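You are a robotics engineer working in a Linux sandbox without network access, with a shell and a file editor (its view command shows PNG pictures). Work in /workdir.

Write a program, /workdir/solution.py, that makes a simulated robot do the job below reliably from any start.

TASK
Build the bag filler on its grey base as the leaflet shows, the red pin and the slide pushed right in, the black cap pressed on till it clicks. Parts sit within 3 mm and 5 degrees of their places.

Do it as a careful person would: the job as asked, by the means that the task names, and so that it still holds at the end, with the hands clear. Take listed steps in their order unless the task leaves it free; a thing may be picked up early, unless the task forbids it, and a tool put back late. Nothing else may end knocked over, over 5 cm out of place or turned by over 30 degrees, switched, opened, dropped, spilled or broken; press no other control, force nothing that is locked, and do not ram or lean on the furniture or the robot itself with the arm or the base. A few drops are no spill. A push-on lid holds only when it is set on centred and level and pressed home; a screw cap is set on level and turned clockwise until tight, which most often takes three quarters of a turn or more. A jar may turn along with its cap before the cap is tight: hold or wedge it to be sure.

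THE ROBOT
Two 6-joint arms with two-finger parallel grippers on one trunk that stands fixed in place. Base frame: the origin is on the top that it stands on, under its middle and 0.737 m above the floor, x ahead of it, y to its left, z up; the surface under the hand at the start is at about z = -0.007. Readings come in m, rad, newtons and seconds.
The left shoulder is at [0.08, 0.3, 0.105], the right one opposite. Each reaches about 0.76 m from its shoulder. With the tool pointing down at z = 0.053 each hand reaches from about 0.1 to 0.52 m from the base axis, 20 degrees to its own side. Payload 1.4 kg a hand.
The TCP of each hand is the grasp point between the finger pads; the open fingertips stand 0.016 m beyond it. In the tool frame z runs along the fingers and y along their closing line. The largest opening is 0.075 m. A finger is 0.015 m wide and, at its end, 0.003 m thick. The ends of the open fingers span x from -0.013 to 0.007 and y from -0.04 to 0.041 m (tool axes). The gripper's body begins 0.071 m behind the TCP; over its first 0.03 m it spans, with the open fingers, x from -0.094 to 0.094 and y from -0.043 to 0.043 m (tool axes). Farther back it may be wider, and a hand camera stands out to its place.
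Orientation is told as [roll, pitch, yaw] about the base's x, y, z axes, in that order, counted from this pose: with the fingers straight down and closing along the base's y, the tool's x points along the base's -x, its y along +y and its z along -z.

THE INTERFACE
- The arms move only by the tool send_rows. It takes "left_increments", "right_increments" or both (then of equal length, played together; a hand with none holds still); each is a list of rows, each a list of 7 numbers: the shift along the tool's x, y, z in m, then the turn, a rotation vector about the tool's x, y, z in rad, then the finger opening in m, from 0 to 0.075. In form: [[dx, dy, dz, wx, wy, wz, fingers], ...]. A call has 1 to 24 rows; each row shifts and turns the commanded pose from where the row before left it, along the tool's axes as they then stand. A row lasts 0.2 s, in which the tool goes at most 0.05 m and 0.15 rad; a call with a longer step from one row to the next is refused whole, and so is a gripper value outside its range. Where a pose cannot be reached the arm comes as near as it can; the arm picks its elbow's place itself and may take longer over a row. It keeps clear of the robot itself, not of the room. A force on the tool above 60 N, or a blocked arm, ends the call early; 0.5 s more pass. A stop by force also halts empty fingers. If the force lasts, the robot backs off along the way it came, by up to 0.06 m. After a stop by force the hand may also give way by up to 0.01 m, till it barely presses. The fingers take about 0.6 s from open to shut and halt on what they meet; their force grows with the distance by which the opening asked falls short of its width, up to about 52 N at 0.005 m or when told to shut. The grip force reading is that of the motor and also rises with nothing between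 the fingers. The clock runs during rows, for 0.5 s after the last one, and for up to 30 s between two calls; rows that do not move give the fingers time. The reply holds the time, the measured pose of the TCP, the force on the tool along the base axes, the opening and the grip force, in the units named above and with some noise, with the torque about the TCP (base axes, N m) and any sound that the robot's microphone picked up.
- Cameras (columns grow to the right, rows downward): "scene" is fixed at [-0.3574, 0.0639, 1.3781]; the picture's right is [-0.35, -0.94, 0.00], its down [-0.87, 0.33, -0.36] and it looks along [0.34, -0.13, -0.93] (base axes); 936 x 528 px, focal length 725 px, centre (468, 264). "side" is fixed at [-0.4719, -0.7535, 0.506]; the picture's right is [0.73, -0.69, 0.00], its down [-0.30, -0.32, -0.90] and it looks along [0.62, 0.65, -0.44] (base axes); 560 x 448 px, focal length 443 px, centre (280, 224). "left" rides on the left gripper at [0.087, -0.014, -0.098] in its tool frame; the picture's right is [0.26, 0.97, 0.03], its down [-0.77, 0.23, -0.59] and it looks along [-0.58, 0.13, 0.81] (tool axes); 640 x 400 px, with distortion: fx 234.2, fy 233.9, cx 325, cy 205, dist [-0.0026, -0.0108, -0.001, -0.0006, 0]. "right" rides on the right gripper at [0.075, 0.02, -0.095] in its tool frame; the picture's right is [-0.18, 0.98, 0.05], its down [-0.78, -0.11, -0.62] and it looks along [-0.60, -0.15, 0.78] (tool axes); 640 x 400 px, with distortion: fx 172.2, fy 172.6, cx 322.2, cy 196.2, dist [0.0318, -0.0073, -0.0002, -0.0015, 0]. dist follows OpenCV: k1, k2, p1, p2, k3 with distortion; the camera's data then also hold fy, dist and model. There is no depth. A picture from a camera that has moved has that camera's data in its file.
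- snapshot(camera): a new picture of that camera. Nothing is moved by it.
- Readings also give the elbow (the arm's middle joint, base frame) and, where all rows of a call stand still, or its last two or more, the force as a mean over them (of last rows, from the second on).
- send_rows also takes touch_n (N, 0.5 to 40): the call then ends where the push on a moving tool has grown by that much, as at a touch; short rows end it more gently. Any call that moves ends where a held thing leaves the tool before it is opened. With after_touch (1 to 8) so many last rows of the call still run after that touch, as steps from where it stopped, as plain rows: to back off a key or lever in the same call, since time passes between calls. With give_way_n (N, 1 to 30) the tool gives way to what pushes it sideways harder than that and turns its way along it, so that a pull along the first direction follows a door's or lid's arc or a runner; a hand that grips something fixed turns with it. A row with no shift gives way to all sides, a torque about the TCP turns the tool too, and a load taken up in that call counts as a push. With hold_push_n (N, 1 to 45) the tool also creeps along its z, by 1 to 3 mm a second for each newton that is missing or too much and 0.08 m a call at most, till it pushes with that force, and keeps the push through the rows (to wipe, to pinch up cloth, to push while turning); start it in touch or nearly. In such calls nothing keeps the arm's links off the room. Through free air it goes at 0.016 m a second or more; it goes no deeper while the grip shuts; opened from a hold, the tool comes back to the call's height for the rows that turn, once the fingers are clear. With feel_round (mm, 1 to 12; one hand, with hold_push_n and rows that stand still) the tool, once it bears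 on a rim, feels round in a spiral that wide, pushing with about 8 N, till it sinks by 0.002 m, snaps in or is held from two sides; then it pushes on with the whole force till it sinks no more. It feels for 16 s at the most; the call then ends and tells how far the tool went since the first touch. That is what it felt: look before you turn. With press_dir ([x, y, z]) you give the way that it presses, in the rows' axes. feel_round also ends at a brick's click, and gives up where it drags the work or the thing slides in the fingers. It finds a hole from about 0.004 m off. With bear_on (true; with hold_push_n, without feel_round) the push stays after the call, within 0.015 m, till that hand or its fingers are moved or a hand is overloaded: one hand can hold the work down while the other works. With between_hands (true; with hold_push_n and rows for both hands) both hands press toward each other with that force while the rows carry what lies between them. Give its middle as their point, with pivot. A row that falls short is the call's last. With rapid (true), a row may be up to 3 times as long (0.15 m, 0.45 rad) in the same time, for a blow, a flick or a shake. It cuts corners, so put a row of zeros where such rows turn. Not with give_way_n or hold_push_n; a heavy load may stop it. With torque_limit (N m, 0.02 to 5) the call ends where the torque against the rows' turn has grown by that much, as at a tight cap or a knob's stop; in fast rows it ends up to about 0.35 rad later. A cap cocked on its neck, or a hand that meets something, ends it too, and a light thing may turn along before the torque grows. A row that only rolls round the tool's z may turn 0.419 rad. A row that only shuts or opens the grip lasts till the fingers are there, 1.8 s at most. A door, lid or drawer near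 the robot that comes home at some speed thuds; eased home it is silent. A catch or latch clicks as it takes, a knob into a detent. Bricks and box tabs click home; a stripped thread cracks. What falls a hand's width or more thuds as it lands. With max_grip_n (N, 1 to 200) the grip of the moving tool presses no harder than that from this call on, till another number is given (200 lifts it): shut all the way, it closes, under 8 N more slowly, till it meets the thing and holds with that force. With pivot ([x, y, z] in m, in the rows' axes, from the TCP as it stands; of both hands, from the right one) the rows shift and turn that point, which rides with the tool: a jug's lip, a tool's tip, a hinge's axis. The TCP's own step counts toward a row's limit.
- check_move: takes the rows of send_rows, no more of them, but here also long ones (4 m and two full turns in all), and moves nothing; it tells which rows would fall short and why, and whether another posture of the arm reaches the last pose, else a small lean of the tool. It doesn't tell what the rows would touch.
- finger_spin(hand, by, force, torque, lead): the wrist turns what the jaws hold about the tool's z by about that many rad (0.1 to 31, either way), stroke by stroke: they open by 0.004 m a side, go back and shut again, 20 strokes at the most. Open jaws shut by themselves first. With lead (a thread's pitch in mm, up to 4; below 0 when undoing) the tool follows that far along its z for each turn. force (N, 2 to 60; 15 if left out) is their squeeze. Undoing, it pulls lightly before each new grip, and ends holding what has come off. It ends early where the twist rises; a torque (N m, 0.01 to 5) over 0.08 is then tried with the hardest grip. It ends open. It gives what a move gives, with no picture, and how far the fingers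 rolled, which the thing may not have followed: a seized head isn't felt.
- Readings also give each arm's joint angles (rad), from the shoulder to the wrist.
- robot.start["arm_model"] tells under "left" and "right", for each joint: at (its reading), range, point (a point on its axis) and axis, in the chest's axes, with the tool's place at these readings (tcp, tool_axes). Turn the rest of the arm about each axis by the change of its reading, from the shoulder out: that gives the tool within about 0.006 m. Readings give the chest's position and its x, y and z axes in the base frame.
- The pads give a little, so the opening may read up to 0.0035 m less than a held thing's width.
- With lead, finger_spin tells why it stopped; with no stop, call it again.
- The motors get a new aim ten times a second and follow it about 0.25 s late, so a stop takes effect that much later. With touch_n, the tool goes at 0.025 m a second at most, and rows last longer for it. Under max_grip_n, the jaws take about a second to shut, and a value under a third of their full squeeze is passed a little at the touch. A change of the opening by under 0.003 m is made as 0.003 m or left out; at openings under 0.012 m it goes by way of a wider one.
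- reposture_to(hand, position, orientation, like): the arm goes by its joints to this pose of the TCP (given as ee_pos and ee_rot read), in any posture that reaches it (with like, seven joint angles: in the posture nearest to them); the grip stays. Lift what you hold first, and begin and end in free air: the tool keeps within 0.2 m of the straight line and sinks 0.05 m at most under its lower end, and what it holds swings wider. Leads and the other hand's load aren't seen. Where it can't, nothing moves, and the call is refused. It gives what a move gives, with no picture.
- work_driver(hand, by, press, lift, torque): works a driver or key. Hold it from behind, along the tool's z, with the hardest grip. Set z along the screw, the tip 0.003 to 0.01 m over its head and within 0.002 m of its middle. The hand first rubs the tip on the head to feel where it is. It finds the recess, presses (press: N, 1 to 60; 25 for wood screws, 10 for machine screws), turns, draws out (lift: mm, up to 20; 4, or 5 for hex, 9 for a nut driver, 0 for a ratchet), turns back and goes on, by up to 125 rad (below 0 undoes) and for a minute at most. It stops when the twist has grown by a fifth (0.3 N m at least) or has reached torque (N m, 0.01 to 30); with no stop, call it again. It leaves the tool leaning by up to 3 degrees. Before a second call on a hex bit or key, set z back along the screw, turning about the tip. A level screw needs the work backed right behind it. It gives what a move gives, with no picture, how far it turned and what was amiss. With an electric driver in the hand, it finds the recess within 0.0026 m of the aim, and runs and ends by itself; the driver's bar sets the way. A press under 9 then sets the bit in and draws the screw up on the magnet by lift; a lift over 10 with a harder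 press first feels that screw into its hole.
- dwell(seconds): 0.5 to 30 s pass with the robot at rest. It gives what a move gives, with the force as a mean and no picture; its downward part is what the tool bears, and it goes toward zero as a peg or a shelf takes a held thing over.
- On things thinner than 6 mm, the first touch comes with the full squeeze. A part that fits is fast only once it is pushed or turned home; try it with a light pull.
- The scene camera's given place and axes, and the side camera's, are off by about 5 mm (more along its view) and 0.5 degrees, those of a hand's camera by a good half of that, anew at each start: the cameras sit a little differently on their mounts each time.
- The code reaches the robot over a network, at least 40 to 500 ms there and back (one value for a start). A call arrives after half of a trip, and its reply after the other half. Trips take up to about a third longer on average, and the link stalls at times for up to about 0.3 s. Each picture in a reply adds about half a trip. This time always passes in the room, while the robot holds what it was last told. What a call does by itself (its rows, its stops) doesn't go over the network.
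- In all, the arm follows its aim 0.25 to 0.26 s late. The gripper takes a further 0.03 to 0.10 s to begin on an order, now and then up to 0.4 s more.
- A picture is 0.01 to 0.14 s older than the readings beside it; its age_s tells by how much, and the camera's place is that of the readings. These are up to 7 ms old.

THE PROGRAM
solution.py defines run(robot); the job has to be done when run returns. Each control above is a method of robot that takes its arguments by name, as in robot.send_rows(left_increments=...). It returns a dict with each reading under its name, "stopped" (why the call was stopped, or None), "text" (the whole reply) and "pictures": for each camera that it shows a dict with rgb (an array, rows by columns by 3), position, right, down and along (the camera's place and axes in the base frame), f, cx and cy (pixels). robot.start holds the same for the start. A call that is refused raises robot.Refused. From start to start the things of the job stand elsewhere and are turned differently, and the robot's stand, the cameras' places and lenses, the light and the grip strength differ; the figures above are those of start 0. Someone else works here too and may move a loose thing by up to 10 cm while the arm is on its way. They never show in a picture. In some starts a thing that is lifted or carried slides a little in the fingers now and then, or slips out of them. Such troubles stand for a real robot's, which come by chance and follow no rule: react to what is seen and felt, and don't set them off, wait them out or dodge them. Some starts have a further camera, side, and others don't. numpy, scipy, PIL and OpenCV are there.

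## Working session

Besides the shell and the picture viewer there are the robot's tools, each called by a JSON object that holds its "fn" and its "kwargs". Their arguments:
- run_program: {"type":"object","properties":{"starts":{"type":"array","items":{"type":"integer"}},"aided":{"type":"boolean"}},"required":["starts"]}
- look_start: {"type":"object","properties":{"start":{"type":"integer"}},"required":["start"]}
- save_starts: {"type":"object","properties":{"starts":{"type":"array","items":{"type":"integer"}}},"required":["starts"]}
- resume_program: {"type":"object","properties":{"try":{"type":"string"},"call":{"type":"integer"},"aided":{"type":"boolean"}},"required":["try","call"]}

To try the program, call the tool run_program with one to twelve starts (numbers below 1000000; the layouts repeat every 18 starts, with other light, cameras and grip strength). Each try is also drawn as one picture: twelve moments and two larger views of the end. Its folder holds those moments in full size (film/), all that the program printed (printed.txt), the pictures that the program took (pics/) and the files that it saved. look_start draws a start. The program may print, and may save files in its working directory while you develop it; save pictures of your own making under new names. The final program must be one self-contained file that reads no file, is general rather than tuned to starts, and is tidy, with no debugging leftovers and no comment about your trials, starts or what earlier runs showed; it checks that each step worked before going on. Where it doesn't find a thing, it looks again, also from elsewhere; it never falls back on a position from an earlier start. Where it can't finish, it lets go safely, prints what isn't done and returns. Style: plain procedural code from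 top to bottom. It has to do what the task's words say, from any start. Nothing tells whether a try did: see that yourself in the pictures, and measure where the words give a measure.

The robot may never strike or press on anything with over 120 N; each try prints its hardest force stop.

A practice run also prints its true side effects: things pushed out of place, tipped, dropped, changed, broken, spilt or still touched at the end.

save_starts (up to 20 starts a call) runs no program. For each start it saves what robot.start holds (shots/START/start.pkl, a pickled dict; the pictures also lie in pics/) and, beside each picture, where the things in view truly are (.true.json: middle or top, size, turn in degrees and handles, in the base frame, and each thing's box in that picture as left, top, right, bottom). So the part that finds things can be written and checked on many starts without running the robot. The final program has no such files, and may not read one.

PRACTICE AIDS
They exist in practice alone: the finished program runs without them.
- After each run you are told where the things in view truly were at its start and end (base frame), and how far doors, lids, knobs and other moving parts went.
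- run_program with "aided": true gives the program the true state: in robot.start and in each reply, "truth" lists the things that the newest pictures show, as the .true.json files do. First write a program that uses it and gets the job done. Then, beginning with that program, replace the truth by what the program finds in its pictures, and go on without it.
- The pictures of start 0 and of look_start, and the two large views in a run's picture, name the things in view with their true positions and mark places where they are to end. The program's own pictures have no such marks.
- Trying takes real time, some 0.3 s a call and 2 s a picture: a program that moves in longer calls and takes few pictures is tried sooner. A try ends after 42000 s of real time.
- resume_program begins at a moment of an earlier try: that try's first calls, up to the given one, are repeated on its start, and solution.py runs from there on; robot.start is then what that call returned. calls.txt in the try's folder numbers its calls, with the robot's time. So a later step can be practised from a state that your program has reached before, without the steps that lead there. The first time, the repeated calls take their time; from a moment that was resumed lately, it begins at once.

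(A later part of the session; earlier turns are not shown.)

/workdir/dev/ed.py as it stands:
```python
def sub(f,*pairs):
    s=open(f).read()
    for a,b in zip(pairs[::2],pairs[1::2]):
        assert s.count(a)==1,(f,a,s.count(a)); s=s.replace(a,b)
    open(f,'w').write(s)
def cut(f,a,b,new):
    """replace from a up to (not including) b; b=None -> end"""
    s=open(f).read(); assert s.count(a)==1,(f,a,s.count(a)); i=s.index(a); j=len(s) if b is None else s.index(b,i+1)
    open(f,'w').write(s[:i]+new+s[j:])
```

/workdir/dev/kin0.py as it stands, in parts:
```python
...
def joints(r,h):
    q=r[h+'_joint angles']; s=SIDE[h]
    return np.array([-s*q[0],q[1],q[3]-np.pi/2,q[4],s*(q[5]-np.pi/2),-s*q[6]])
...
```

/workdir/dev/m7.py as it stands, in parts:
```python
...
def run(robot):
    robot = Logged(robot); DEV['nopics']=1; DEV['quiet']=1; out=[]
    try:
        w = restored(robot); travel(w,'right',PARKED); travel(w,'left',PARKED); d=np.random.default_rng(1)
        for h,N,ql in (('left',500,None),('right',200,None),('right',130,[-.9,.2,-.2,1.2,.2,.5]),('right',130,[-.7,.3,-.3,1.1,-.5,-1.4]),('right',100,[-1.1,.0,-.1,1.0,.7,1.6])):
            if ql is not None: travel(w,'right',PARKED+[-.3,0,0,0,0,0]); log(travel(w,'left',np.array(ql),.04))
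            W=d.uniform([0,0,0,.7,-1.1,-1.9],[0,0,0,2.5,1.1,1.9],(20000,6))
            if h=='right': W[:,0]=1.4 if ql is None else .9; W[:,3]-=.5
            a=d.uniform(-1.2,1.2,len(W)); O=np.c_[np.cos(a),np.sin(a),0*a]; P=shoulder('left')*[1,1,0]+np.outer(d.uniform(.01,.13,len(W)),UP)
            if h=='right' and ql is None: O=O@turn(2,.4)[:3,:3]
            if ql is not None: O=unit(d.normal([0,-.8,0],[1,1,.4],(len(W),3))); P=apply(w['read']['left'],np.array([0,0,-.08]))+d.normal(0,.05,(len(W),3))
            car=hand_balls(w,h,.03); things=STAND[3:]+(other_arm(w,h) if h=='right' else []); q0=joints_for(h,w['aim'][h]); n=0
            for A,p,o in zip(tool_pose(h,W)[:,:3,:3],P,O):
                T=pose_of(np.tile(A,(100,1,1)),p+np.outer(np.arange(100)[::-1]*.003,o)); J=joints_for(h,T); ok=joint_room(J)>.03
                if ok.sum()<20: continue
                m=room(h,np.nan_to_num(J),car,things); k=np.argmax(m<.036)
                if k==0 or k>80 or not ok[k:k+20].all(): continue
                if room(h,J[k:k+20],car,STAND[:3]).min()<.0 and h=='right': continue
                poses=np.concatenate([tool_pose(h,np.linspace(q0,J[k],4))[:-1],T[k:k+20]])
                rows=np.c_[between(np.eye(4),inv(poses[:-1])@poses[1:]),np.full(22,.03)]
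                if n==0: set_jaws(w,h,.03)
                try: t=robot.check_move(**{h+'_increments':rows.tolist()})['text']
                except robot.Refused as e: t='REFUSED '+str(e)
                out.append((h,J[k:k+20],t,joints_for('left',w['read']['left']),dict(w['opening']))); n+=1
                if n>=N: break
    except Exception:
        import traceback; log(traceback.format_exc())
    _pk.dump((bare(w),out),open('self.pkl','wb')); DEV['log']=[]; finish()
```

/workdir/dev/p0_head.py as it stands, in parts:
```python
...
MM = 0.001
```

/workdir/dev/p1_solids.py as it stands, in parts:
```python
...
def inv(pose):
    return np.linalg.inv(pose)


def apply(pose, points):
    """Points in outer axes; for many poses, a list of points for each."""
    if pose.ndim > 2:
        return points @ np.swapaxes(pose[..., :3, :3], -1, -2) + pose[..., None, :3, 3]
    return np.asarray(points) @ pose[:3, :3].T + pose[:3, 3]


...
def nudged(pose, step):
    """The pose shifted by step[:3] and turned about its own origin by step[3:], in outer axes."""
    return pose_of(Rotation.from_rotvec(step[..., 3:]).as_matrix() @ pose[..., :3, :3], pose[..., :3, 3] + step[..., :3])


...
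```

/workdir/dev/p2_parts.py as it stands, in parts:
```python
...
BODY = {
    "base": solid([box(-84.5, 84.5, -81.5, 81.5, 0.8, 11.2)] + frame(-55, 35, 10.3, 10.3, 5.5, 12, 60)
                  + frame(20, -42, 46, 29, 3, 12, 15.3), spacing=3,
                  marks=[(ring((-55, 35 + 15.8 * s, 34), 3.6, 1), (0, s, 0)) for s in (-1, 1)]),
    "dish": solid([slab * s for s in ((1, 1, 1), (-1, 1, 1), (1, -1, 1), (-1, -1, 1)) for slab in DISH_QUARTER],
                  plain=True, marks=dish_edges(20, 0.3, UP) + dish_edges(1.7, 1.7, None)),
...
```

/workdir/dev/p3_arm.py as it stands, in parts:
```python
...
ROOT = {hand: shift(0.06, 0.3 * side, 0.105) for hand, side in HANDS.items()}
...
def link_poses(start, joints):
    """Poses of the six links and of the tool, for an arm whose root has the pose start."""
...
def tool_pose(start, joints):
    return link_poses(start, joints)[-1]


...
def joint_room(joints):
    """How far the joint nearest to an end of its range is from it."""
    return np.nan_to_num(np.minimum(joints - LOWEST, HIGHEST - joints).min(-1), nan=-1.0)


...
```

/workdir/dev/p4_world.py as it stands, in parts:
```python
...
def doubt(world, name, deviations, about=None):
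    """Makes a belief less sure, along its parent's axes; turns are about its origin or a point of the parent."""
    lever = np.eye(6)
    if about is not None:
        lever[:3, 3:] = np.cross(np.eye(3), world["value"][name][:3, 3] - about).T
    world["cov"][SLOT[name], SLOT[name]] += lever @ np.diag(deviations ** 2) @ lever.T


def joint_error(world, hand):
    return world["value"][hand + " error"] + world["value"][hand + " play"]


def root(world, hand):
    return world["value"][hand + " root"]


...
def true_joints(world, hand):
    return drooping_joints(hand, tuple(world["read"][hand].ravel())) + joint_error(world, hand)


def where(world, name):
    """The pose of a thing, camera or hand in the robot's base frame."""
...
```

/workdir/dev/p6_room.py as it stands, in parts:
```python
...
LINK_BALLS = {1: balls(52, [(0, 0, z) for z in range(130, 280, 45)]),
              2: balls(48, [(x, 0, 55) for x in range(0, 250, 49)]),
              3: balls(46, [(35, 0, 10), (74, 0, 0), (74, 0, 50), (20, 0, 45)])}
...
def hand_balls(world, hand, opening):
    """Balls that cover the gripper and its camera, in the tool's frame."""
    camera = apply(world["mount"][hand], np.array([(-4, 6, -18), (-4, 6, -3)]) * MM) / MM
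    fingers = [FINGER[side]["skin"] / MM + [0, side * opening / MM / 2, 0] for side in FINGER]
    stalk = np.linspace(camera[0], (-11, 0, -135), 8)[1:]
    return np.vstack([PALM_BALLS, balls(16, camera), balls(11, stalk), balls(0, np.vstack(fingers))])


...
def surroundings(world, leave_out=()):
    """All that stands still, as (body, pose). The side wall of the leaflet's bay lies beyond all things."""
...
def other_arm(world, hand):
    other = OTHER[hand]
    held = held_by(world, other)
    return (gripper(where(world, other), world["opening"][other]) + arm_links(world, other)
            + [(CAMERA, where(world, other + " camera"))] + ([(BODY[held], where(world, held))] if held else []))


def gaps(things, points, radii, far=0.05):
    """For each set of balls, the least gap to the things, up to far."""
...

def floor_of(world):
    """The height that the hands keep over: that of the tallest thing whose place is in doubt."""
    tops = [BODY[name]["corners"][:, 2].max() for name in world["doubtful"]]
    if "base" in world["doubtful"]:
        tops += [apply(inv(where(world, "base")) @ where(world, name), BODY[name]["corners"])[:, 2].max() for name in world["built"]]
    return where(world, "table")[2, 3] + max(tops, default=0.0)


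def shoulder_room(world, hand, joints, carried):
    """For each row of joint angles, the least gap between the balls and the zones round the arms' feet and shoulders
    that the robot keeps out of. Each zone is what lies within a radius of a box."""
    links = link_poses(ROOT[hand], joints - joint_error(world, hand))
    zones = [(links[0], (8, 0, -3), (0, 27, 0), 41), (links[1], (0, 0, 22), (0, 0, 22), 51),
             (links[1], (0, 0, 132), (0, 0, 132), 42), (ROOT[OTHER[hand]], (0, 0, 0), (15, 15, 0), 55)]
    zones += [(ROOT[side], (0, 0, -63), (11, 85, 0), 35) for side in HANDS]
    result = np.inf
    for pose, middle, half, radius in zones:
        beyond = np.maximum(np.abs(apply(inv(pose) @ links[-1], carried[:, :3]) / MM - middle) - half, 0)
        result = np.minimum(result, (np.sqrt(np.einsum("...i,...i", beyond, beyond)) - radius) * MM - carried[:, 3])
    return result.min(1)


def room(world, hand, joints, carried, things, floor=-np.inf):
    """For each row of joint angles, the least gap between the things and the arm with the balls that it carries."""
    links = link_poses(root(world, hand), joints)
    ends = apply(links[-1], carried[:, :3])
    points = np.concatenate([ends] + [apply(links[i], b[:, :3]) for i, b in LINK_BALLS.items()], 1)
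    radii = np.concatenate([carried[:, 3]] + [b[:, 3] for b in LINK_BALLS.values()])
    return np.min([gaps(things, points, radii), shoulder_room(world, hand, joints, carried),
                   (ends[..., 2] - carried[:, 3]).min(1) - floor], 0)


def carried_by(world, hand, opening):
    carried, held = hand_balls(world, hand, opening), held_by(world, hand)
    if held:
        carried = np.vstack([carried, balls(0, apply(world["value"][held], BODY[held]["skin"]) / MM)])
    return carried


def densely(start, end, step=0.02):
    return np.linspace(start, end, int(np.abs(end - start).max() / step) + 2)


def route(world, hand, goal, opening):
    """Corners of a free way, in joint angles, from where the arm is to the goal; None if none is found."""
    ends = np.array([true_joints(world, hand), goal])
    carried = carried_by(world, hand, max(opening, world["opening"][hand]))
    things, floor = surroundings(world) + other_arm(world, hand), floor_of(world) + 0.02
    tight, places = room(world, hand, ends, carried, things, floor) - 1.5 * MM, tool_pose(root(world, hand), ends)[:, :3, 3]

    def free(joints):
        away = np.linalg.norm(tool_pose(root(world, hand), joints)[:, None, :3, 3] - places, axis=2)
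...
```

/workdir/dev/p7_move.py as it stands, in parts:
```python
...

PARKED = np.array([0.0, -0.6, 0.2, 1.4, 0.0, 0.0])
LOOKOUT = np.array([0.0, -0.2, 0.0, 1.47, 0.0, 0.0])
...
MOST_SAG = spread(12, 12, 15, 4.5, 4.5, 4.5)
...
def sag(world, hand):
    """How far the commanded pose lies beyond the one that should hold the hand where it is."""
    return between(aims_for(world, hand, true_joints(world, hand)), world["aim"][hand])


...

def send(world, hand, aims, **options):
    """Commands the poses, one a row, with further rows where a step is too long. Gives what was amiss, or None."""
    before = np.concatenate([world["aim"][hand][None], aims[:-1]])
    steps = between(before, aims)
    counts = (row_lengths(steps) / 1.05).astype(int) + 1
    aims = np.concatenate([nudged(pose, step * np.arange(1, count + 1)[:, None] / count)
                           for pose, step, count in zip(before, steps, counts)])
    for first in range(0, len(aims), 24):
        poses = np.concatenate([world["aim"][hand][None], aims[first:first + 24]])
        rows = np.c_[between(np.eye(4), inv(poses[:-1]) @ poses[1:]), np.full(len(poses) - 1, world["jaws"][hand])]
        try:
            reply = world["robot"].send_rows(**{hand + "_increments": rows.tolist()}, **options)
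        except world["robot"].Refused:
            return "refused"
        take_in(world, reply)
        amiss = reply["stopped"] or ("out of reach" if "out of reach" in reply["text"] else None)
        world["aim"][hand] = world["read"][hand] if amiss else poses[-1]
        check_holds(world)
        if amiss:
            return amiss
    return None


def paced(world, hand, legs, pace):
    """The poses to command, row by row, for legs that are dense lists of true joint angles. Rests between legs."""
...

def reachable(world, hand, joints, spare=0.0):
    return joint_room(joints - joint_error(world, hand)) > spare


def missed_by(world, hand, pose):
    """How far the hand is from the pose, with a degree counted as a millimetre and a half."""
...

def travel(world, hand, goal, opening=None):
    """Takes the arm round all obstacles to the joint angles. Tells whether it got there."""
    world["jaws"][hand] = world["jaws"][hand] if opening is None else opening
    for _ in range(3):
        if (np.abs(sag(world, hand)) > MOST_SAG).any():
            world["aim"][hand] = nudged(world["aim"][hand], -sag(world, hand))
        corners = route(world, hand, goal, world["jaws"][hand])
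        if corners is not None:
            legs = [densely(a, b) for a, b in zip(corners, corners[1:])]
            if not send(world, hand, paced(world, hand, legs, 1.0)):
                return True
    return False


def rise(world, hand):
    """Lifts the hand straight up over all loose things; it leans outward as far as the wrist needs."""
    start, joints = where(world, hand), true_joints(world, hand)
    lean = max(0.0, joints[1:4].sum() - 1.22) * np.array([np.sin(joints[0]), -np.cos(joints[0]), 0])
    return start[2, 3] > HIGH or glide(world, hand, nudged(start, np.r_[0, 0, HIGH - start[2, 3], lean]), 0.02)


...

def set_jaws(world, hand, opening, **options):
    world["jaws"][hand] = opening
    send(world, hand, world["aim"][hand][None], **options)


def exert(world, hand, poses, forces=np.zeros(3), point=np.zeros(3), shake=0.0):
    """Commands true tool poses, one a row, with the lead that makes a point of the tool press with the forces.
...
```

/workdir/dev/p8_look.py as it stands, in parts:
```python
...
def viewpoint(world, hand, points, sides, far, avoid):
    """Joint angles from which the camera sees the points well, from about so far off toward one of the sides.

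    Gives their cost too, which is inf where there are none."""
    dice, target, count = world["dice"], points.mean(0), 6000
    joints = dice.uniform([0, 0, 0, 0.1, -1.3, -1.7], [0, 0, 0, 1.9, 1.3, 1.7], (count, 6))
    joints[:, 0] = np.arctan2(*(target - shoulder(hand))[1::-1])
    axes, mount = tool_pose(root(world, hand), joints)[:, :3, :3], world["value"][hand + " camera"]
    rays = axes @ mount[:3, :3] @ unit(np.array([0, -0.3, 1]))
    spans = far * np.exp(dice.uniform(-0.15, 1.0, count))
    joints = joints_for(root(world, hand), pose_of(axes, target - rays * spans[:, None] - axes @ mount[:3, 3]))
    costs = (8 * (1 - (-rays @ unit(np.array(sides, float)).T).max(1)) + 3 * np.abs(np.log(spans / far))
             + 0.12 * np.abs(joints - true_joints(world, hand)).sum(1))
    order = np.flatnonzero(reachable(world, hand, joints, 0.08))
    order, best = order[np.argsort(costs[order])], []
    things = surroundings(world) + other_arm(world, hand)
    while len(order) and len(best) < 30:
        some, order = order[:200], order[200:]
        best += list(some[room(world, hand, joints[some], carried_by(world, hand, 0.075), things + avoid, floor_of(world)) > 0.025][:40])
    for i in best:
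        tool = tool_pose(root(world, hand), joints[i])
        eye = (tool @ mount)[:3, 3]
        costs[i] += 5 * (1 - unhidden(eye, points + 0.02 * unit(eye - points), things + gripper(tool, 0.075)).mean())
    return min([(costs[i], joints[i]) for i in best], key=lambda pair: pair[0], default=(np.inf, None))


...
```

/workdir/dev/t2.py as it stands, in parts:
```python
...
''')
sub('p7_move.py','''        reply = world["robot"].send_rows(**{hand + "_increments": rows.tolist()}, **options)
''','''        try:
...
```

```bash
cd /workdir/runs; for s in 2 4 7 12; do echo "== $s"; grep -E "checkpoint|let go|pressed|still" 023_start$s/log.txt | cut -c1-110 | awk '/checkpoint/{printf "\n%s: ", $4; next} {sub(/^\[[0-9]+\] /,""); sub(/let go /,""); n=split($0,a," "); sub(/\.[0-9][0-9]+$/, substr(a[n],index(a[n],"."),2)); printf "%s | ", $0}'; echo; done
```

```text
== 2

dish: True [0.1 1.3 1.4 -1.4 1.0 0.3] 0.6 | True [0.1 1.3 1.4 -1.4 1.0 0.3] 0.6 | 
column: True [0.1 -0.0 0.3 -0.2 0.1 0.2] 0.1 | True [0.1 -0.0 0.3 -0.2 0.1 0.2] 0.1 | 
pin: True [-0.7 -9.9 -1.8 1.8 0.7 0.1] 4.9 | True [-0.7 -9.9 -1.8 1.8 0.7 0.1] 4.9 | pressed [0.5 -0.8 -0.2 1.2 -0.0 2.3] 0.6 | 
head: True [-0.3 -0.4 0.9 0.2 0.8 0.2] 0.2 | True [-0.3 -0.4 0.9 0.2 0.8 0.2] 0.2 | 
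cap: True [0.4 0.3 2.7 -0.2 -0.2 0.7] 1.3 | True [0.4 0.3 2.7 -0.2 -0.2 0.7] 1.3 | pressed [0.4 -0.0 1.8 -0.4 0.9 0.0] 0.8 | 
spout: True [0.3 1.0 0.7 0.7 0.5 0.1] 0.3 | True [0.3 1.0 0.7 0.7 0.5 0.1] 0.3 | 
slide: True [-0.5 -6.1 0.4 0.4 0.4 -0.3] 2.4 | True [-0.5 -6.1 0.4 0.4 0.4 -0.3] 2.4 | pressed [-0.2 -1.5 0.5 0.2 0.3 -0.5] 0.5 | 
cover: True [0.4 1.1 1.6 0.4 0.7 0.4] 0.7 | True [0.4 1.1 1.6 0.4 0.7 0.4] 0.7 | 
hopper: True [0.1 0.4 1.1 -0.0 -0.7 0.2] 0.5 | True [0.1 0.4 1.1 -0.0 -0.7 0.2] 0.5 | 
lid: True [0.7 0.5 -1.2 0.2 -0.1 -0.3] 0.5 | True [0.7 0.5 -1.2 0.2 -0.1 -0.3] 0.5 | still pin [-0.3 -0.9 -1.2 1.6 0.1 1.0] 0.4 | still slide [-0.2 -1.1 0.5 0.2 0.4 -0.6] 0.4 | 
end: 
== 4

dish: True [-0.3 -0.7 0.8 1.2 -0.4 0.4] 0.4 | True [-0.3 -0.7 0.8 1.2 -0.4 0.4] 0.4 | 
column: True [-0.5 -0.2 0.7 -0.3 -0.0 1.4] 0.3 | True [-0.5 -0.2 0.7 -0.3 -0.0 1.4] 0.3 | 
pin: True [-1.0 -5.8 -1.5 2.9 0.7 -0.3] 2.9 | True [-1.0 -5.8 -1.5 2.9 0.7 -0.3] 2.9 | pressed [-0.0 -2.9 -0.9 -0.3 -0.0 -0.0] 1.4 | pressed [-0.5 -2.7 -1.1 -0.1 -0.0 -0.3] 1.3 | pressed [-0.7 -2.6 -1.2 0.1 -0.0 -0.3] 1.3 | pressed [-0.8 -2.6 -1.2 -0.2 -0.0 -0.1] 1.3 | True [-1.8 -3.4 -1.1 2.6 1.2 -1.6] 1.7 | True [-1.8 -3.4 -1.1 2.6 1.2 -1.6] 1.7 | pressed [-0.6 -0.6 -0.7 0.3 -0.0 -1.2] 0.3 | 
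head: True [-0.2 0.2 0.5 -0.0 0.5 0.2] 0.1 | True [-0.2 0.2 0.5 -0.0 0.5 0.2] 0.1 | 
cap: True [0.1 0.0 2.8 -0.9 -0.7 -0.3] 1.4 | True [0.1 0.0 2.8 -0.9 -0.7 -0.3] 1.4 | pressed [-0.2 0.4 1.6 -0.1 -0.5 -0.0] 0.8 | 
spout: True [0.3 -0.3 0.2 0.5 0.5 -0.1] 0.2 | True [0.3 -0.3 0.2 0.5 0.5 -0.1] 0.2 | 
slide: True [-0.5 -6.3 0.4 0.4 0.7 0.2] 2.4 | True [-0.5 -6.3 0.4 0.4 0.7 0.2] 2.4 | pressed [0.4 -0.3 0.6 0.1 0.6 -0.4] 0.2 | 
cover: True [0.3 -1.7 2.4 0.5 1.0 -0.2] 1.2 | True [0.9 -1.8 2.6 0.4 0.9 -0.4] 1.3 | True [0.2 -1.5 2.6 0.7 0.1 -0.6] 1.2 | True [-1.0 -1.9 3.4 0.3 -0.1 -0.5] 1.6 | 
hopper: True [0.1 0.1 0.4 -0.8 -0.6 0.3] 0.2 | True [0.1 0.1 0.4 -0.8 -0.6 0.3] 0.2 | 
lid: True [-0.0 -0.0 -0.4 0.5 0.3 -0.1] 0.1 | True [-0.0 -0.0 -0.4 0.5 0.3 -0.1] 0.1 | still pin [-1.3 -0.5 -1.3 -0.8 -0.0 -0.8] 0.6 | still slide [0.0 -0.6 0.1 0.8 0.6 -0.3] 0.3 | 
end: 
== 7

dish: True [-0.6 1.0 -0.3 4.0 -0.9 -0.2] 1.0 | True [-1.6 0.2 0.1 0.3 0.6 0.0] 0.5 | 
column: True [-0.5 0.2 0.5 0.2 0.3 1.4] 0.3 | True [-0.5 0.2 0.5 0.2 0.3 1.4] 0.3 | 
pin: True [2.3 -12.4 -2.9 3.3 1.0 0.5] 6.2 | True [2.3 -12.4 -2.9 3.3 1.0 0.5] 6.2 | pressed [-0.6 0.0 -0.8 1.6 -0.0 0.8] 0.4 | 
head: True [-0.4 0.3 0.6 -0.2 0.4 0.1] 0.1 | True [-0.4 0.3 0.6 -0.2 0.4 0.1] 0.1 | 
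cap: True [0.1 0.8 2.7 -1.2 -0.8 0.4] 1.3 | True [0.1 0.8 2.7 -1.2 -0.8 0.4] 1.3 | pressed [-0.1 1.3 0.8 -1.1 0.1 0.0] 0.5 | 
spout: True [-0.5 -0.8 -0.2 0.7 0.0 -0.5] 0.4 | True [-0.5 -0.8 -0.2 0.7 0.0 -0.5] 0.4 | 
slide: True [-0.6 -5.3 0.6 0.5 1.1 0.1] 2.1 | True [-0.6 -5.3 0.6 0.5 1.1 0.1] 2.1 | pressed [0.3 -0.3 0.5 0.5 1.0 -1.1] 0.3 | 
cover: True [-0.2 0.1 2.4 0.8 1.1 0.4] 1.1 | True [-0.2 -0.6 2.8 0.7 -0.1 -0.2] 1.4 | True [-0.2 0.2 2.3 1.7 0.6 -0.6] 1.1 | True [-1.0 -0.7 3.0 0.7 -0.3 -1.2] 1.4 | True [-0.4 -0.4 2.4 1.1 0.7 0.1] 1.2 | True [-0.4 -0.9 3.1 0.4 -0.2 -0.1] 1.5 | True [1.1 0.3 2.2 1.5 0.9 -0.4] 1.1 | True [1.1 0.8 1.8 2.2 -1.9 -0.1] 0.9 | 
hopper: True [0.2 -0.4 0.1 -1.4 1.2 0.1] 0.4 | True [0.2 -0.4 0.1 -1.4 1.2 0.1] 0.4 | 
lid: True [0.7 0.8 -0.0 0.9 0.3 -0.1] 0.2 | True [0.7 0.8 -0.0 0.9 0.3 -0.1] 0.2 | still pin [-0.2 0.1 -1.4 1.6 -0.0 1.6] 0.5 | still slide [0.4 -0.3 0.3 0.8 0.7 -0.1] 0.2 | 
end: 
== 12

dish: True [-1.5 -0.6 -0.3 0.2 -0.0 -0.2] 0.5 | True [-1.5 -0.6 -0.3 0.2 -0.0 -0.2] 0.5 | 
column: True [0.3 0.1 0.3 0.0 -0.0 0.4] 0.1 | True [0.3 0.1 0.3 0.0 -0.0 0.4] 0.1 | 
pin: True [0.5 -3.8 -1.3 2.2 -0.1 0.8] 1.9 | True [0.5 -3.8 -1.3 2.2 -0.1 0.8] 1.9 | pressed [-0.2 0.4 -0.8 0.4 -0.0 -2.9] 0.7 | pressed [0.1 0.3 -0.9 0.5 0.0 -1.6] 0.4 | 
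head: True [-0.3 0.0 0.6 -0.1 0.7 -0.3] 0.2 | True [-0.3 0.0 0.6 -0.1 0.7 -0.3] 0.2 | 
cap: True [0.5 0.4 2.8 -0.6 0.3 0.5] 1.4 | True [0.5 0.4 2.8 -0.6 0.3 0.5] 1.4 | pressed [0.2 0.5 1.4 -0.8 -0.4 0.0] 0.6 | 
spout: True [-0.3 0.6 0.6 0.4 0.6 0.1] 0.3 | True [-0.3 0.6 0.6 0.4 0.6 0.1] 0.3 | 
slide: True [-0.4 -5.7 0.4 0.6 0.2 -0.1] 2.2 | True [-0.4 -5.7 0.4 0.6 0.2 -0.1] 2.2 | pressed [-0.1 0.1 0.2 0.3 0.2 -0.2] 0.1 | 
cover: True [-0.1 -0.1 2.2 0.4 -0.7 -0.3] 1.1 | True [-0.3 -0.3 2.0 0.7 -0.6 -0.5] 1.0 | True [-1.1 -0.2 2.5 0.5 0.6 -0.5] 1.2 | True [-1.7 0.3 2.8 0.1 -0.6 -0.6] 1.3 | 
hopper: True [0.6 -1.4 1.3 -0.9 -0.4 -0.0] 0.6 | True [0.6 -1.4 1.3 -0.9 -0.4 -0.0] 0.6 | 
lid: True [0.4 0.8 -0.6 1.0 -0.4 0.1] 0.2 | True [0.4 0.8 -0.6 1.0 -0.4 0.1] 0.2 | still pin [0.3 -0.9 -1.0 0.1 -0.0 -0.5] 0.4 | still slide [0.2 0.1 0.5 0.1 0.3 -0.0] 0.2 | 
end: 
```

```bash
cd /workdir/dev; mkdir -p bak9; cp p*.py m6.py bak9/; cat p3_arm.py; cat ed.py; sed -n 1,200p lib.py | head -120
```

```text
# ---------------------------------------------------------------- the arms
# Joints, from the shoulder: swing, shoulder, elbow, wrist pitch, wrist yaw, roll. All functions take batches.

HANDS = {"left": 1.0, "right": -1.0}
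OTHER = {"left": "right", "right": "left"}
LOWEST = np.array([-2.55, -1.0, -1.53, -1.53, -1.53, -2.05])
HIGHEST = np.array([2.55, 2.05, 1.48, 1.53, 1.53, 2.05])
AXES = (2, 1, 1, 1, 2, 0)
LINKS = np.array([[0, 0, 0], [0.02, 0, 0], [0, 0, 0.264], [0.245, 0, 0.06], [0.074, 0, 0], [0, 0, 0]])
TOOL = pose_of([[0, 0, 1], [0, 1, 0], [-1, 0, 0]], [0.1663, 0, -0.044])
ROOT = {hand: shift(0.06, 0.3 * side, 0.105) for hand, side in HANDS.items()}


def shoulder(hand):
    return ROOT[hand][:3, 3]


def link_poses(start, joints):
    """Poses of the six links and of the tool, for an arm whose root has the pose start."""
    poses = [start]
    for link, axis, angle in zip(LINKS, AXES, np.moveaxis(joints, -1, 0)):
        step = np.tile(shift(link), np.shape(angle) + (1, 1))
        i, j = (axis + 1) % 3, (axis + 2) % 3
        step[..., i, i] = step[..., j, j] = np.cos(angle)
        step[..., j, i], step[..., i, j] = np.sin(angle), -np.sin(angle)
        poses.append(poses[-1] @ step)
    return poses[1:] + [poses[-1] @ TOOL]


def tool_pose(start, joints):
    return link_poses(start, joints)[-1]


def joints_for(start, poses):
    """Joint angles that give these tool poses, elbow up; nan where the arm is too short."""
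    last = inv(start) @ poses @ inv(TOOL)
    x, y, z = np.moveaxis(last[..., :3, 3], -1, 0)
    swing = np.arctan2(y, x)
    cos, sin = np.cos(swing)[..., None], np.sin(swing)[..., None]
    ahead, across = cos * last[..., 0, :] + sin * last[..., 1, :], cos * last[..., 1, :] - sin * last[..., 0, :]
    pitch = (np.arctan2(-last[..., 2, 0], ahead[..., 0]) + 1.6) % (2 * np.pi) - 1.6
    r, z = np.hypot(x, y) - 0.02 - 0.074 * np.cos(pitch), z + 0.074 * np.sin(pitch)
    upper, lower = LINKS[2, 2], np.linalg.norm(LINKS[3])
    with np.errstate(invalid="ignore"):
        bend = np.arccos((r * r + z * z - upper ** 2 - lower ** 2) / (2 * upper * lower))
    lean = np.arctan2(r, z) - np.arctan2(lower * np.sin(bend), upper + lower * np.cos(bend))
    elbow = bend - np.arctan2(LINKS[3, 0], LINKS[3, 2])
    return np.stack([swing, lean, elbow, pitch - lean - elbow, np.arcsin(np.clip(across[..., 0], -1, 1)),
                     np.arctan2(-across[..., 2], across[..., 1])], -1)


def torques_for(hand, joints, point, forces):
    """The joint torques that make a point of the tool press with the forces."""
    links = link_poses(ROOT[hand], joints)
    points = (links[-1][..., :3, :3] @ point[..., None])[..., 0] + links[-1][..., :3, 3]
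    return np.stack([(np.cross(p[..., :3, axis], points - p[..., :3, 3]) * forces).sum(-1) for p, axis in zip(links, AXES)], -1)


def joint_room(joints):
    """How far the joint nearest to an end of its range is from it."""
    return np.nan_to_num(np.minimum(joints - LOWEST, HIGHEST - joints).min(-1), nan=-1.0)


def read_pose(reply, hand):
    axes = Rotation.from_euler("xyz", reply[hand + "_ee_rot"]).as_matrix() @ np.diag([-1, 1, -1])
    return pose_of(axes, reply[hand + "_ee_pos"])


def sub(f,*pairs):
    s=open(f).read()
    for a,b in zip(pairs[::2],pairs[1::2]):
        assert s.count(a)==1,(f,a,s.count(a)); s=s.replace(a,b)
    open(f,'w').write(s)
def cut(f,a,b,new):
    """replace from a up to (not including) b; b=None -> end"""
    s=open(f).read(); assert s.count(a)==1,(f,a,s.count(a)); i=s.index(a); j=len(s) if b is None else s.index(b,i+1)
    open(f,'w').write(s[:i]+new+s[j:])
import pickle,json,glob,os,sys,time
ORDER=open('/workdir/dev/order.txt').read().split()
for f in ORDER: exec(compile(open(f'/workdir/dev/{f}.py').read(),f,'exec'))
np.set_printoptions(precision=2,suppress=True,linewidth=200)
TRUE={'base':'filler base','dish':'spill dish','column':'filler column','pin':'red locking pin','head':'filler head','cap':'column cap','spout':'bag spout','slide':'portion slide','cover':'slide cover','hopper':'cracker hopper','lid':'hopper lid','board':'filler parts board','leaflet':'filler leaflet'}
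def truth(s):
    out={}
    for f in glob.glob(f'/workdir/shots/{s}/pics/*.true.json'):
        for t in json.load(open(f))['things']: out[t['name']]=t
    return {n:out[k] for n,k in TRUE.items() if k in out}
def true_pose(n,t):
    R=turn(2,np.radians(t['yaw']))
    if n=='pin': R=R@turn(0,-np.pi/2)
    return shift(t['centre'])@R@shift(-BODY[n]['middle'])
class Stub:
    def __init__(s,n): s.start=pickle.load(open(f'/workdir/shots/{n}/start.pkl','rb'))
STARTS=sorted(int(f.split('/')[-2]) for f in glob.glob('/workdir/shots/*/start.pkl'))
def tile(ims,w):
    ims=list(ims)
    while len(ims)%w: ims.append(np.zeros_like(ims[0]))
    return np.vstack([np.hstack(ims[i:i+w]) for i in range(0,len(ims),w)])
def draw(world,view,names,px=360,centre=None,size=None,label='',dots=True):
    cam=where(world,view['camera']); n=names[0]
    c=apply(where(world,n),BODY[n]['middle']) if centre is None else centre; size=size or BODY[n]['radius']*2.3+.01
    e=cam[:3,3]; z=unit(c-e); x=unit(np.cross(z,[0.001,0,1])); y=np.cross(z,x)
    a,b=np.meshgrid(*[np.linspace(-size/2,size/2,px)]*2)
    uv=project(view,apply(inv(cam),c+a[...,None]*x+b[...,None]*y)); im=sample(view['rgb'],uv)*in_picture(view,uv,0)[...,None]
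    im=((im.clip(0,255)/255)**0.65*255).astype('u1')[...,::-1].copy()
    for k,(n,o,P,T) in enumerate(edge_pieces(world,view,shapes_of([n for n in names if known(world,n)])) if dots else []):
        d=apply(where(world,n),P)-e; d=d/(d@z)[:,None]*np.linalg.norm(c-e)
        for u,v in zip(d@x,d@y): cv2.circle(im,(int(((u/size+.5)*(px-1))*16),int(((v/size+.5)*(px-1))*16)),12,[(255,0,255),(0,200,0),(0,120,255)][k%3],-1,cv2.LINE_AA,4)
    cv2.putText(im,str(label),(4,16),0,0.5,(0,0,0),3); cv2.putText(im,str(label),(4,16),0,0.5,(0,255,255),1)
    return im
U=np.array([1e3]*3+[57.3]*3)
LAYOUTS=[0,1,2,3,4,5,24,7,8,9,10,11,12,13,14,15,16,17]
def true_world(s):
    w=new_world(Stub(s)); T={}
    for k in STARTS:
        if k%18==s%18: T={**truth(k),**T}
    T.update(truth(s)); z=T['base']['foot_top_z'][0]; w['value']['table']=shift(0,0,z); d=spread(1,1,.3,.2,.2,1)
    for n,t in T.items():
        p=true_pose(n,t)
        if n=='column' and t['tilt']>45: p=shift(t['centre'])@turn(2,np.radians(t['yaw']))@turn(0,np.pi/2)@shift(-BODY[n]['middle'])
        if n in('board','leaflet'): p[2,3]=z
        believe(w,n,'table',shift(0,0,-z)@p,d)
    if 'board' not in T: believe(w,'board','table',shift(where(w,'pin')[:3,3]*[1,1,0])@turn(2,np.radians(T['pin']['yaw']))@shift(.0705,.126,0),d)
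    if 'leaflet' not in T: believe(w,'leaflet','table',shift(where(w,'base')[:3,3]*[1,1,0]+[.33,0,0])@turn(2,-1.62),d)
    w['doubtful']=set(); w['rightmost']=min(p[1,3] for _,p in placed(w)); return w
def plot(series,w=420,h=300,xl=None,yl=None,label=''):
    im=np.full((h,w,3),255,'u1'); A=np.vstack([np.c_[x,y] for x,y in series]); xl=xl or (A[:,0].min(),A[:,0].max()); yl=yl or (A[:,1].min(),A[:,1].max())
    P=lambda x,y:(int((np.clip(x,*xl)-xl[0])/(xl[1]-xl[0])*(w-20)+10),int(h-10-(np.clip(y,*yl)-yl[0])/(yl[1]-yl[0])*(h-20)))
    cv2.line(im,P(0,yl[0]),P(0,yl[1]),(200,)*3); cv2.line(im,P(xl[0],0),P(xl[1],0),(200,)*3); cv2.rectangle(im,(0,0),(w-1,h-1),(0,0,0))
    for k,(x,y) in enumerate(series):
        for a,b in zip(x,y): cv2.circle(im,P(a,b),2,[(200,0,0),(0,0,220),(0,150,0),(0,0,0)][k%4],-1)
    cv2.putText(im,f'{label} x{xl[0]:.2g}..{xl[1]:.2g} y{yl[0]:.2g}..{yl[1]:.2g}',(6,14),0,0.45,(0,0,0)); return im
def run_dir(r): return sorted(glob.glob(f'/workdir/runs/{r}*'))[0]
def load_view(r,i):
    v=pickle.load(open(f'{run_dir(r)}/view_{i:04d}.pkl','rb')); v['rgb']=v['rgb'].astype('f4'); v['tone']=np.sqrt(cv2.GaussianBlur(v['rgb'],(0,0),0.6)+8)*8; return v
def load_fits(r):
    out=[]; f=open(f'{run_dir(r)}/fits.pkl','rb')
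    while f.peek(1):
        i,names,m,b,a,T=pickle.load(f); b['cov']=b['cov'].astype(float); out.append(dict(id=i,names=names,match=m,before=b,after={**b,**a},truth=T))
    return out
def show(r,items,px=400,cols=4,dots=True):
    """items: (view id, names[, centre offset in first's frame (mm), size mm])"""
    F=load_fits(r); ims=[]
    for it in items:
        f=[f for f in F if f['id']==it[0]][-1]; v=load_view(r,it[0]); w={**f['after'],'read':v['read']}; names=it[1].split('+')
        c,s=(apply(where(w,names[0]),np.array(it[2])*MM),it[3]*MM) if len(it)>2 else (None,None)
        for d in ([0,1] if dots==2 else [dots]): ims.append(draw(w,v,names,px,c,s,f"{it[0]} {f['match']:.2f}",d))
    cv2.imwrite('/workdir/v/a.png',tile(ims,cols))
def load_survey(s):
    st,V,T=pickle.load(open(glob.glob(f'/workdir/runs/*_start{s}/survey.pkl')[-1],'rb'))
    for v in V: v['rgb']=cv2.imdecode(v['rgb'],1).astype('f4'); v['tone']=np.sqrt(cv2.GaussianBlur(v['rgb'],(0,0),0.6)+8)*8
    r=Stub.__new__(Stub); r.start=st; return r,V,{**truth(s),**T}
def joint_log(r):
    """per send_rows call: n, hand, commanded joints per row, measured joints before and after, reply"""
    L=pickle.load(open(run_dir(r)+'/log.pkl','rb')); out=[]; aim={}; last={}
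    s=int(run_dir(r).split('start')[-1]); 
    if os.path.exists(run_dir(r)+'/start.pkl'): st=pickle.load(open(run_dir(r)+'/start.pkl','rb'))
    else: st={h:read_pose(Stub(s).start,h) for h in HANDS}
    aim=dict(st); last=dict(st)
    for n,name,kw,rep in L:
        if name!='send_rows': continue
        h='left' if 'left_increments' in kw else 'right'; P=[aim[h]]
        for row in kw[h+'_increments']: P.append(P[-1]@nudged(np.eye(4),np.array(row[:6])))
        now=read_pose(rep,h); out.append((n,h,joints_for(h,np.array(P)),joints_for(h,last[h]),joints_for(h,now),rep)); last[h]=now
        aim[h]=now if rep['stopped'] or 'out of reach' in rep['text'] else P[-1]
    return out
def joint_read(rep,h):
    q=np.array(rep[h+'_joint angles']); s=HANDS[h]; return np.array([-s*q[0],q[1],q[3]-np.pi/2,q[4],s*(q[5]-np.pi/2),-s*q[6]])
def load_cp(r,label):
    w=pickle.load(open(glob.glob(f'{run_dir(r)}/cp_*{label}.pkl')[0],'rb')); s=int(run_dir(r).split('start')[-1])
    w['robot']=Stub(s if s in STARTS else [k for k in STARTS if k%18==s%18][0]); return w
def reads_at(r,n):
    L=pickle.load(open(run_dir(r)+'/log.pkl','rb')); rep=[l[3] for l in L if l[0]<=n and l[1]=='send_rows'][-1]; return {h:read_pose(rep,h) for h in HANDS},rep
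def log(*a): print(*a)
```

```bash
cd /workdir/dev; cat > t.py <<'E'
from ed import *
cut('p6_room.py','def floor_of(world):','def shoulder_room','''def headroom(world, hand, joints, carried):
    """For each row of joint angles, how high the balls are over the tallest thing whose place is in doubt."""
    tops = [BODY[name]["corners"][:, 2].max() for name in world["doubtful"]]
    if "base" in world["doubtful"]:
        tops += [apply(inv(where(world, "base")) @ where(world, name), BODY[name]["corners"])[:, 2].max() for name in world["built"]]
    lowest = (apply(tool_pose(root(world, hand), joints), carried[:, :3])[..., 2] - carried[:, 3]).min(1)
    return lowest - where(world, "table")[2, 3] - max(tops, default=0.0)


''')
cut('p6_room.py','def room(world','def carried_by','''def room(world, hand, joints, carried, things):
    """For each row of joint angles, the least gap between the things and the arm with the balls that it carries."""
    links, sets = link_poses(root(world, hand), joints), {**LINK_BALLS, -1: carried}
    points = np.concatenate([apply(links[i], some[:, :3]) for i, some in sets.items()], 1)
    radii = np.concatenate([some[:, 3] for some in sets.values()])
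    return np.minimum(gaps(things, points, radii), shoulder_room(world, hand, joints, carried))


''')
cut('p6_room.py','def route(',None,'''def shortest_way(nodes, passable):
    """The nodes along the shortest passable way from the first node to the second one, or None."""
    lengths, checked = np.linalg.norm((nodes[:, None] - nodes) * [1, 1, 1, 0.6, 0.6, 0.3], axis=2) ** 1.3 + 0.1, set()
    for _ in range(120):
        before, way = dijkstra(lengths, indices=1, return_predecessors=True)[1], [0]
        while before[way[-1]] >= 0:
            way.append(before[way[-1]])
        if way[-1] != 1:
            break
        for a, b in zip(way, way[1:]):
            if (a, b) not in checked and not passable(densely(nodes[a], nodes[b], 0.04)[1:]).all():
                lengths[a, b] = lengths[b, a] = np.inf
                break
            checked.add((a, b))
        else:
            return nodes[way]
    return None


def route(world, hand, goal):
    """Corners of a free way, in joint angles, from where the arm is to the goal; None if none is found.

    The way may be as tight as its ends are, and has to widen with the distance from them."""
    ends = np.array([true_joints(world, hand), goal])
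    carried, things = carried_by(world, hand, world["opening"][hand]), surroundings(world) + other_arm(world, hand)
    tight, low = room(world, hand, ends, carried, things), headroom(world, hand, ends, carried)

    def free(joints):
        offsets = tool_pose(root(world, hand), joints)[:, None] - tool_pose(root(world, hand), ends)
        wider = slope * np.linalg.norm(offsets * [0.07, 0.07, 0.07, 1], axis=(2, 3))
        gap, height = (np.maximum(tight, 0) + wider).min(1), (low + 2 * wider).min(1)
        return ((room(world, hand, joints, carried, things) > np.minimum(gap - 2.5 * MM, 0.018))
                & (headroom(world, hand, joints, carried) > np.minimum(height - 2.5 * MM, 0.038)))

    for width, slope in ((0.5, 0.25), (1.0, 0.15), (1.5, 0.06)) if tight[1] > -2.5 * MM else ():
        if free(densely(*ends, 0.04)[1:]).all():
            return ends
        share = np.clip(world["dice"].uniform(-0.4, 1.4, (160, 1)), 0, 1)
        detour = world["dice"].normal([0, -0.3, -0.15, 0.1, 0, 0], [0.2, 0.3, 0.3, 0.3, 0.2, 0.2], (160, 6))
        nodes = ends[0] + share * (ends[1] - ends[0]) + width * detour * world["dice"].uniform(0.3, 1, (160, 1))
        nodes = nodes[reachable(world, hand, nodes, 0.05)]
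        corners = shortest_way(np.vstack([ends, nodes[free(nodes)]]), free)
        if corners is not None:
            return corners
    return None


''')
sub('p7_move.py','''def reachable(world, hand, joints, spare=0.0):
    return joint_room(joints - joint_error(world, hand)) > spare


''','')
sub('p6_room.py','def densely(','''def reachable(world, hand, joints, spare=0.0):
    return joint_room(joints - joint_error(world, hand)) > spare


def densely(''')
sub('p7_move.py','''def set_jaws(world, hand, opening, **options):
    world["jaws"][hand] = opening
    send(world, hand, world["aim"][hand][None], **options)


''','', 'def send(world, hand, aims, **options):','def send(world, hand, aims):','rows.tolist()}, **options)','rows.tolist()})',
 'PARKED = np.array([0.0, -0.6, 0.2, 1.4, 0.0, 0.0])','PARKED = np.array([0.0, -0.7, -0.3, 1.4, 0.0, 0.0])')
cut('p7_move.py','def travel(','def rise(','''def set_jaws(world, hand, opening):
    if opening != world["jaws"][hand]:
        world["jaws"][hand] = opening
        send(world, hand, world["aim"][hand][None])


def travel(world, hand, goal, opening=None):
    """Takes the arm round all obstacles to the joint angles. Tells whether it got there.

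    For a new opening, the fingers close before the move or open after it."""
    opening = world["jaws"][hand] if opening is None else opening
    set_jaws(world, hand, min(opening, world["jaws"][hand]))
    for _ in range(3):
        if (np.abs(sag(world, hand)) > MOST_SAG).any():
            world["aim"][hand] = nudged(world["aim"][hand], -sag(world, hand))
        corners = route(world, hand, goal)
        if corners is not None:
            legs = [densely(a, b) for a, b in zip(corners, corners[1:])]
            if not send(world, hand, paced(world, hand, legs, 1.0)):
                set_jaws(world, hand, opening)
                return True
    return False


''')
sub('p8_look.py','''        best += list(some[room(world, hand, joints[some], carried_by(world, hand, 0.075), things + avoid, floor_of(world)) > 0.025][:40])
''','''        free = np.minimum(room(world, hand, joints[some], carried, things + avoid), headroom(world, hand, joints[some], carried))
        best += list(some[free > 0.025][:40])
''','''    things = surroundings(world) + other_arm(world, hand)
''','''    things, carried = surroundings(world) + other_arm(world, hand), hand_balls(world, hand, 0.075)
''')
E
python3 t.py; grep -n "floor_of\|route(" p*.py; cat > t.py <<'E'
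from lib import *
for P in ([0,-0.6,0.2,1.4,0,0],[0,-0.7,-0.3,1.4,0,0],[0,-0.9,-0.1,1.4,0,0],[0,-0.5,-0.6,1.45,0,0]):
    L=link_poses(ROOT['left'],np.array(P,float)); print(P,[ (l[:3,3]*1e3).round() for l in L[2:]])
E
python3 t.py; grep -n "meet\|no press\|not brought\|grip won\|set down" ../runs/023_start*/log.txt | cut -c1-200 | head -40
```

```text
p6_room.py:123:def route(world, hand, goal):
p7_move.py:137:        corners = route(world, hand, goal)
[0, -0.6, 0.2, 1.4, 0, 0] [array([-69., 300., 323.]), array([133., 300., 474.]), array([173., 300., 411.]), array([173., 300., 411.]), array([226., 300., 248.])]
[0, -0.7, -0.3, 1.4, 0, 0] [array([-90., 300., 307.]), array([ -8., 300., 545.]), array([ 60., 300., 517.]), array([ 60., 300., 517.]), array([196., 300., 411.])]
[0, -0.9, -0.1, 1.4, 0, 0] [array([-127.,  300.,  269.]), array([-45., 300., 508.]), array([ 23., 300., 479.]), array([ 23., 300., 479.]), array([159., 300., 374.])]
[0, -0.5, -0.6, 1.45, 0, 0] [array([-47., 300., 337.]), array([ 11., 300., 582.]), array([ 81., 300., 557.]), array([ 81., 300., 557.]), array([222., 300., 459.])]
../runs/023_start0/log.txt:61:[88] set down
../runs/023_start0/log.txt:127:[195]     send_rows {} right hand out of reach, approached as far as the arm can: row 18 (row 18: the arm would meet the other arm; short by 0.021 m and 0.052 rad)
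../runs/023_start0/log.txt:128:[196]     send_rows {} right hand out of reach, approached as far as the arm can: row 1 (row 1: the arm would meet the other arm; short by 0.021 m and 0.052 rad)
../runs/023_start0/log.txt:129:[197]     send_rows {} right hand out of reach, approached as far as the arm can: row 1 (row 1: the arm would meet the other arm; short by 0.02 m and 0.052 rad)
../runs/023_start0/log.txt:130:[198]     send_rows {} right hand out of reach, approached as far as the arm can: row 1 (row 1: the arm would meet the other arm; short by 0.024 m and 0.035 rad)
../runs/023_start0/log.txt:131:[199]     send_rows {} right hand out of reach, approached as far as the arm can: row 1 (row 1: the arm would meet the other arm; short by 0.024 m and 0.035 rad)
../runs/023_start0/log.txt:132:[200]     send_rows {} right hand out of reach, approached as far as the arm can: row 1 (row 1: the arm would meet the other arm; short by 0.024 m and 0.035 rad)
../runs/023_start0/log.txt:135:[204]     send_rows {} right hand out of reach, approached as far as the arm can: row 9 (row 9: the arm would meet the other arm; short by 0.008 m and 0.122 rad)
../runs/023_start0/log.txt:136:[205]     send_rows {} right hand out of reach, approached as far as the arm can: row 1 (row 1: the arm would meet the other arm; short by 0.01 m and 0.122 rad)
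../runs/023_start0/log.txt:137:[206]     send_rows {} right hand out of reach, approached as far as the arm can: row 1 (row 1: the arm would meet the other arm; short by 0.01 m and 0.122 rad)
../runs/023_start0/log.txt:138:[207]     send_rows {} right hand out of reach, approached as far as the arm can: row 1 (row 1: the arm would meet the other arm; short by 0.006 m and 0.07 rad)
../runs/023_start0/log.txt:139:[208]     send_rows {} right hand out of reach, approached as far as the arm can: row 1 (row 1: the arm would meet the other arm; short by 0.007 m and 0.07 rad)
../runs/023_start0/log.txt:140:[209]     send_rows {} right hand out of reach, approached as far as the arm can: row 1 (row 1: the arm would meet the other arm; short by 0.007 m and 0.07 rad)
../runs/023_start0/log.txt:143:[213]     send_rows {} right hand out of reach, approached as far as the arm can: row 6 (row 6: the arm would meet the other arm; short by 0.002 m and 0.105 rad)
../runs/023_start0/log.txt:144:[214]     send_rows {} right hand out of reach, approached as far as the arm can: row 1 (row 1: the arm would meet the other arm; short by 0.002 m and 0.122 rad)
../runs/023_start0/log.txt:145:[215]     send_rows {} right hand out of reach, approached as far as the arm can: row 1 (row 1: the arm would meet the other arm; short by 0.002 m and 0.122 rad)
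../runs/023_start0/log.txt:146:[216]     send_rows {} right hand out of reach, approached as far as the arm can: row 1 (row 1: the arm would meet the other arm; short by 0.005 m and 0.122 rad)
../runs/023_start0/log.txt:147:[217]     send_rows {} right hand out of reach, approached as far as the arm can: row 1 (row 1: the arm would meet the other arm; short by 0.004 m and 0.122 rad)
../runs/023_start0/log.txt:148:[218]     send_rows {} right hand out of reach, approached as far as the arm can: row 1 (row 1: the arm would meet the other arm; short by 0.005 m and 0.122 rad)
../runs/023_start0/log.txt:151:[222]     send_rows {} right hand out of reach, approached as far as the arm can: row 7 (row 7: the arm would meet the other arm; short by 0.005 m and 0.122 rad)
../runs/023_start0/log.txt:152:[223]     send_rows {} right hand out of reach, approached as far as the arm can: row 1 (row 1: the arm would meet the other arm; short by 0.003 m and 0.07 rad)
../runs/023_start0/log.txt:153:[224]     send_rows {} right hand out of reach, approached as far as the arm can: row 1 (row 1: the arm would meet the other arm; short by 0.003 m and 0.07 rad)
../runs/023_start0/log.txt:154:[225]     send_rows {} right hand out of reach, approached as far as the arm can: row 1 (row 1: the arm would meet the other arm; short by 0.008 m and 0.087 rad)
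../runs/023_start0/log.txt:155:[226]     send_rows {} right hand out of reach, approached as far as the arm can: row 1 (row 1: the arm would meet the other arm; short by 0.008 m and 0.087 rad)
../runs/023_start0/log.txt:156:[227]     send_rows {} right hand out of reach, approached as far as the arm can: row 1 (row 1: the arm would meet the other arm; short by 0.008 m and 0.087 rad)
../runs/023_start0/log.txt:159:[231]     send_rows {} right hand out of reach, approached as far as the arm can: row 10 (row 10: the arm would meet the other arm; short by 0.01 m and 0.122 rad)
../runs/023_start0/log.txt:160:[232]     send_rows {} right hand out of reach, approached as far as the arm can: row 1 (row 1: the arm would meet the other arm; short by 0.011 m and 0.122 rad)
../runs/023_start0/log.txt:161:[233]     send_rows {} right hand out of reach, approached as far as the arm can: row 1 (row 1: the arm would meet the other arm; short by 0.011 m and 0.122 rad)
../runs/023_start0/log.txt:162:[234]     send_rows {} right hand out of reach, approached as far as the arm can: row 1 (row 1: the arm would meet the other arm; short by 0.01 m and 0.122 rad)
../runs/023_start0/log.txt:163:[235]     send_rows {} right hand out of reach, approached as far as the arm can: row 1 (row 1: the arm would meet the other arm; short by 0.01 m and 0.122 rad)
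../runs/023_start0/log.txt:164:[236]     send_rows {} right hand out of reach, approached as far as the arm can: row 1 (row 1: the arm would meet the other arm; short by 0.01 m and 0.122 rad)
../runs/023_start0/log.txt:167:[240]     send_rows {} right hand out of reach, approached as far as the arm can: row 9 (row 9: the arm would meet the other arm; short by 0.005 m and 0.122 rad)
../runs/023_start0/log.txt:168:[241]     send_rows {} right hand out of reach, approached as far as the arm can: row 1 (row 1: the arm would meet the other arm; short by 0.004 m and 0.07 rad)
../runs/023_start0/log.txt:169:[242]     send_rows {} right hand out of reach, approached as far as the arm can: row 1 (row 1: the arm would meet the other arm; short by 0.004 m and 0.07 rad)
../runs/023_start0/log.txt:170:[243]     send_rows {} right hand out of reach, approached as far as the arm can: row 1 (row 1: the arm would meet the other arm; short by 0.006 m and 0.07 rad)
../runs/023_start0/log.txt:171:[244]     send_rows {} right hand out of reach, approached as far as the arm can: row 1 (row 1: the arm would meet the other arm; short by 0.007 m and 0.07 rad)
../runs/023_start0/log.txt:172:[245]     send_rows {} right hand out of reach, approached as far as the arm can: row 1 (row 1: the arm would meet the other arm; short by 0.007 m and 0.07 rad)
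../runs/023_start0/log.txt:177:[255]     send_rows {} right hand out of reach, approached as far as the arm can: row 3 (row 3: the arm would meet the other arm; short by 0.004 m and 0.017 rad)
../runs/023_start0/log.txt:180:[262]     send_rows {} right hand out of reach, approached as far as the arm can: row 9 (row 9: the arm would meet the other arm; short by 0.005 m and 0.14 rad)
../runs/023_start0/log.txt:181:[263]     send_rows {} right hand out of reach, approached as far as the arm can: row 1 (row 1: the arm would meet the other arm; short by 0.004 m and 0.087 rad)
```

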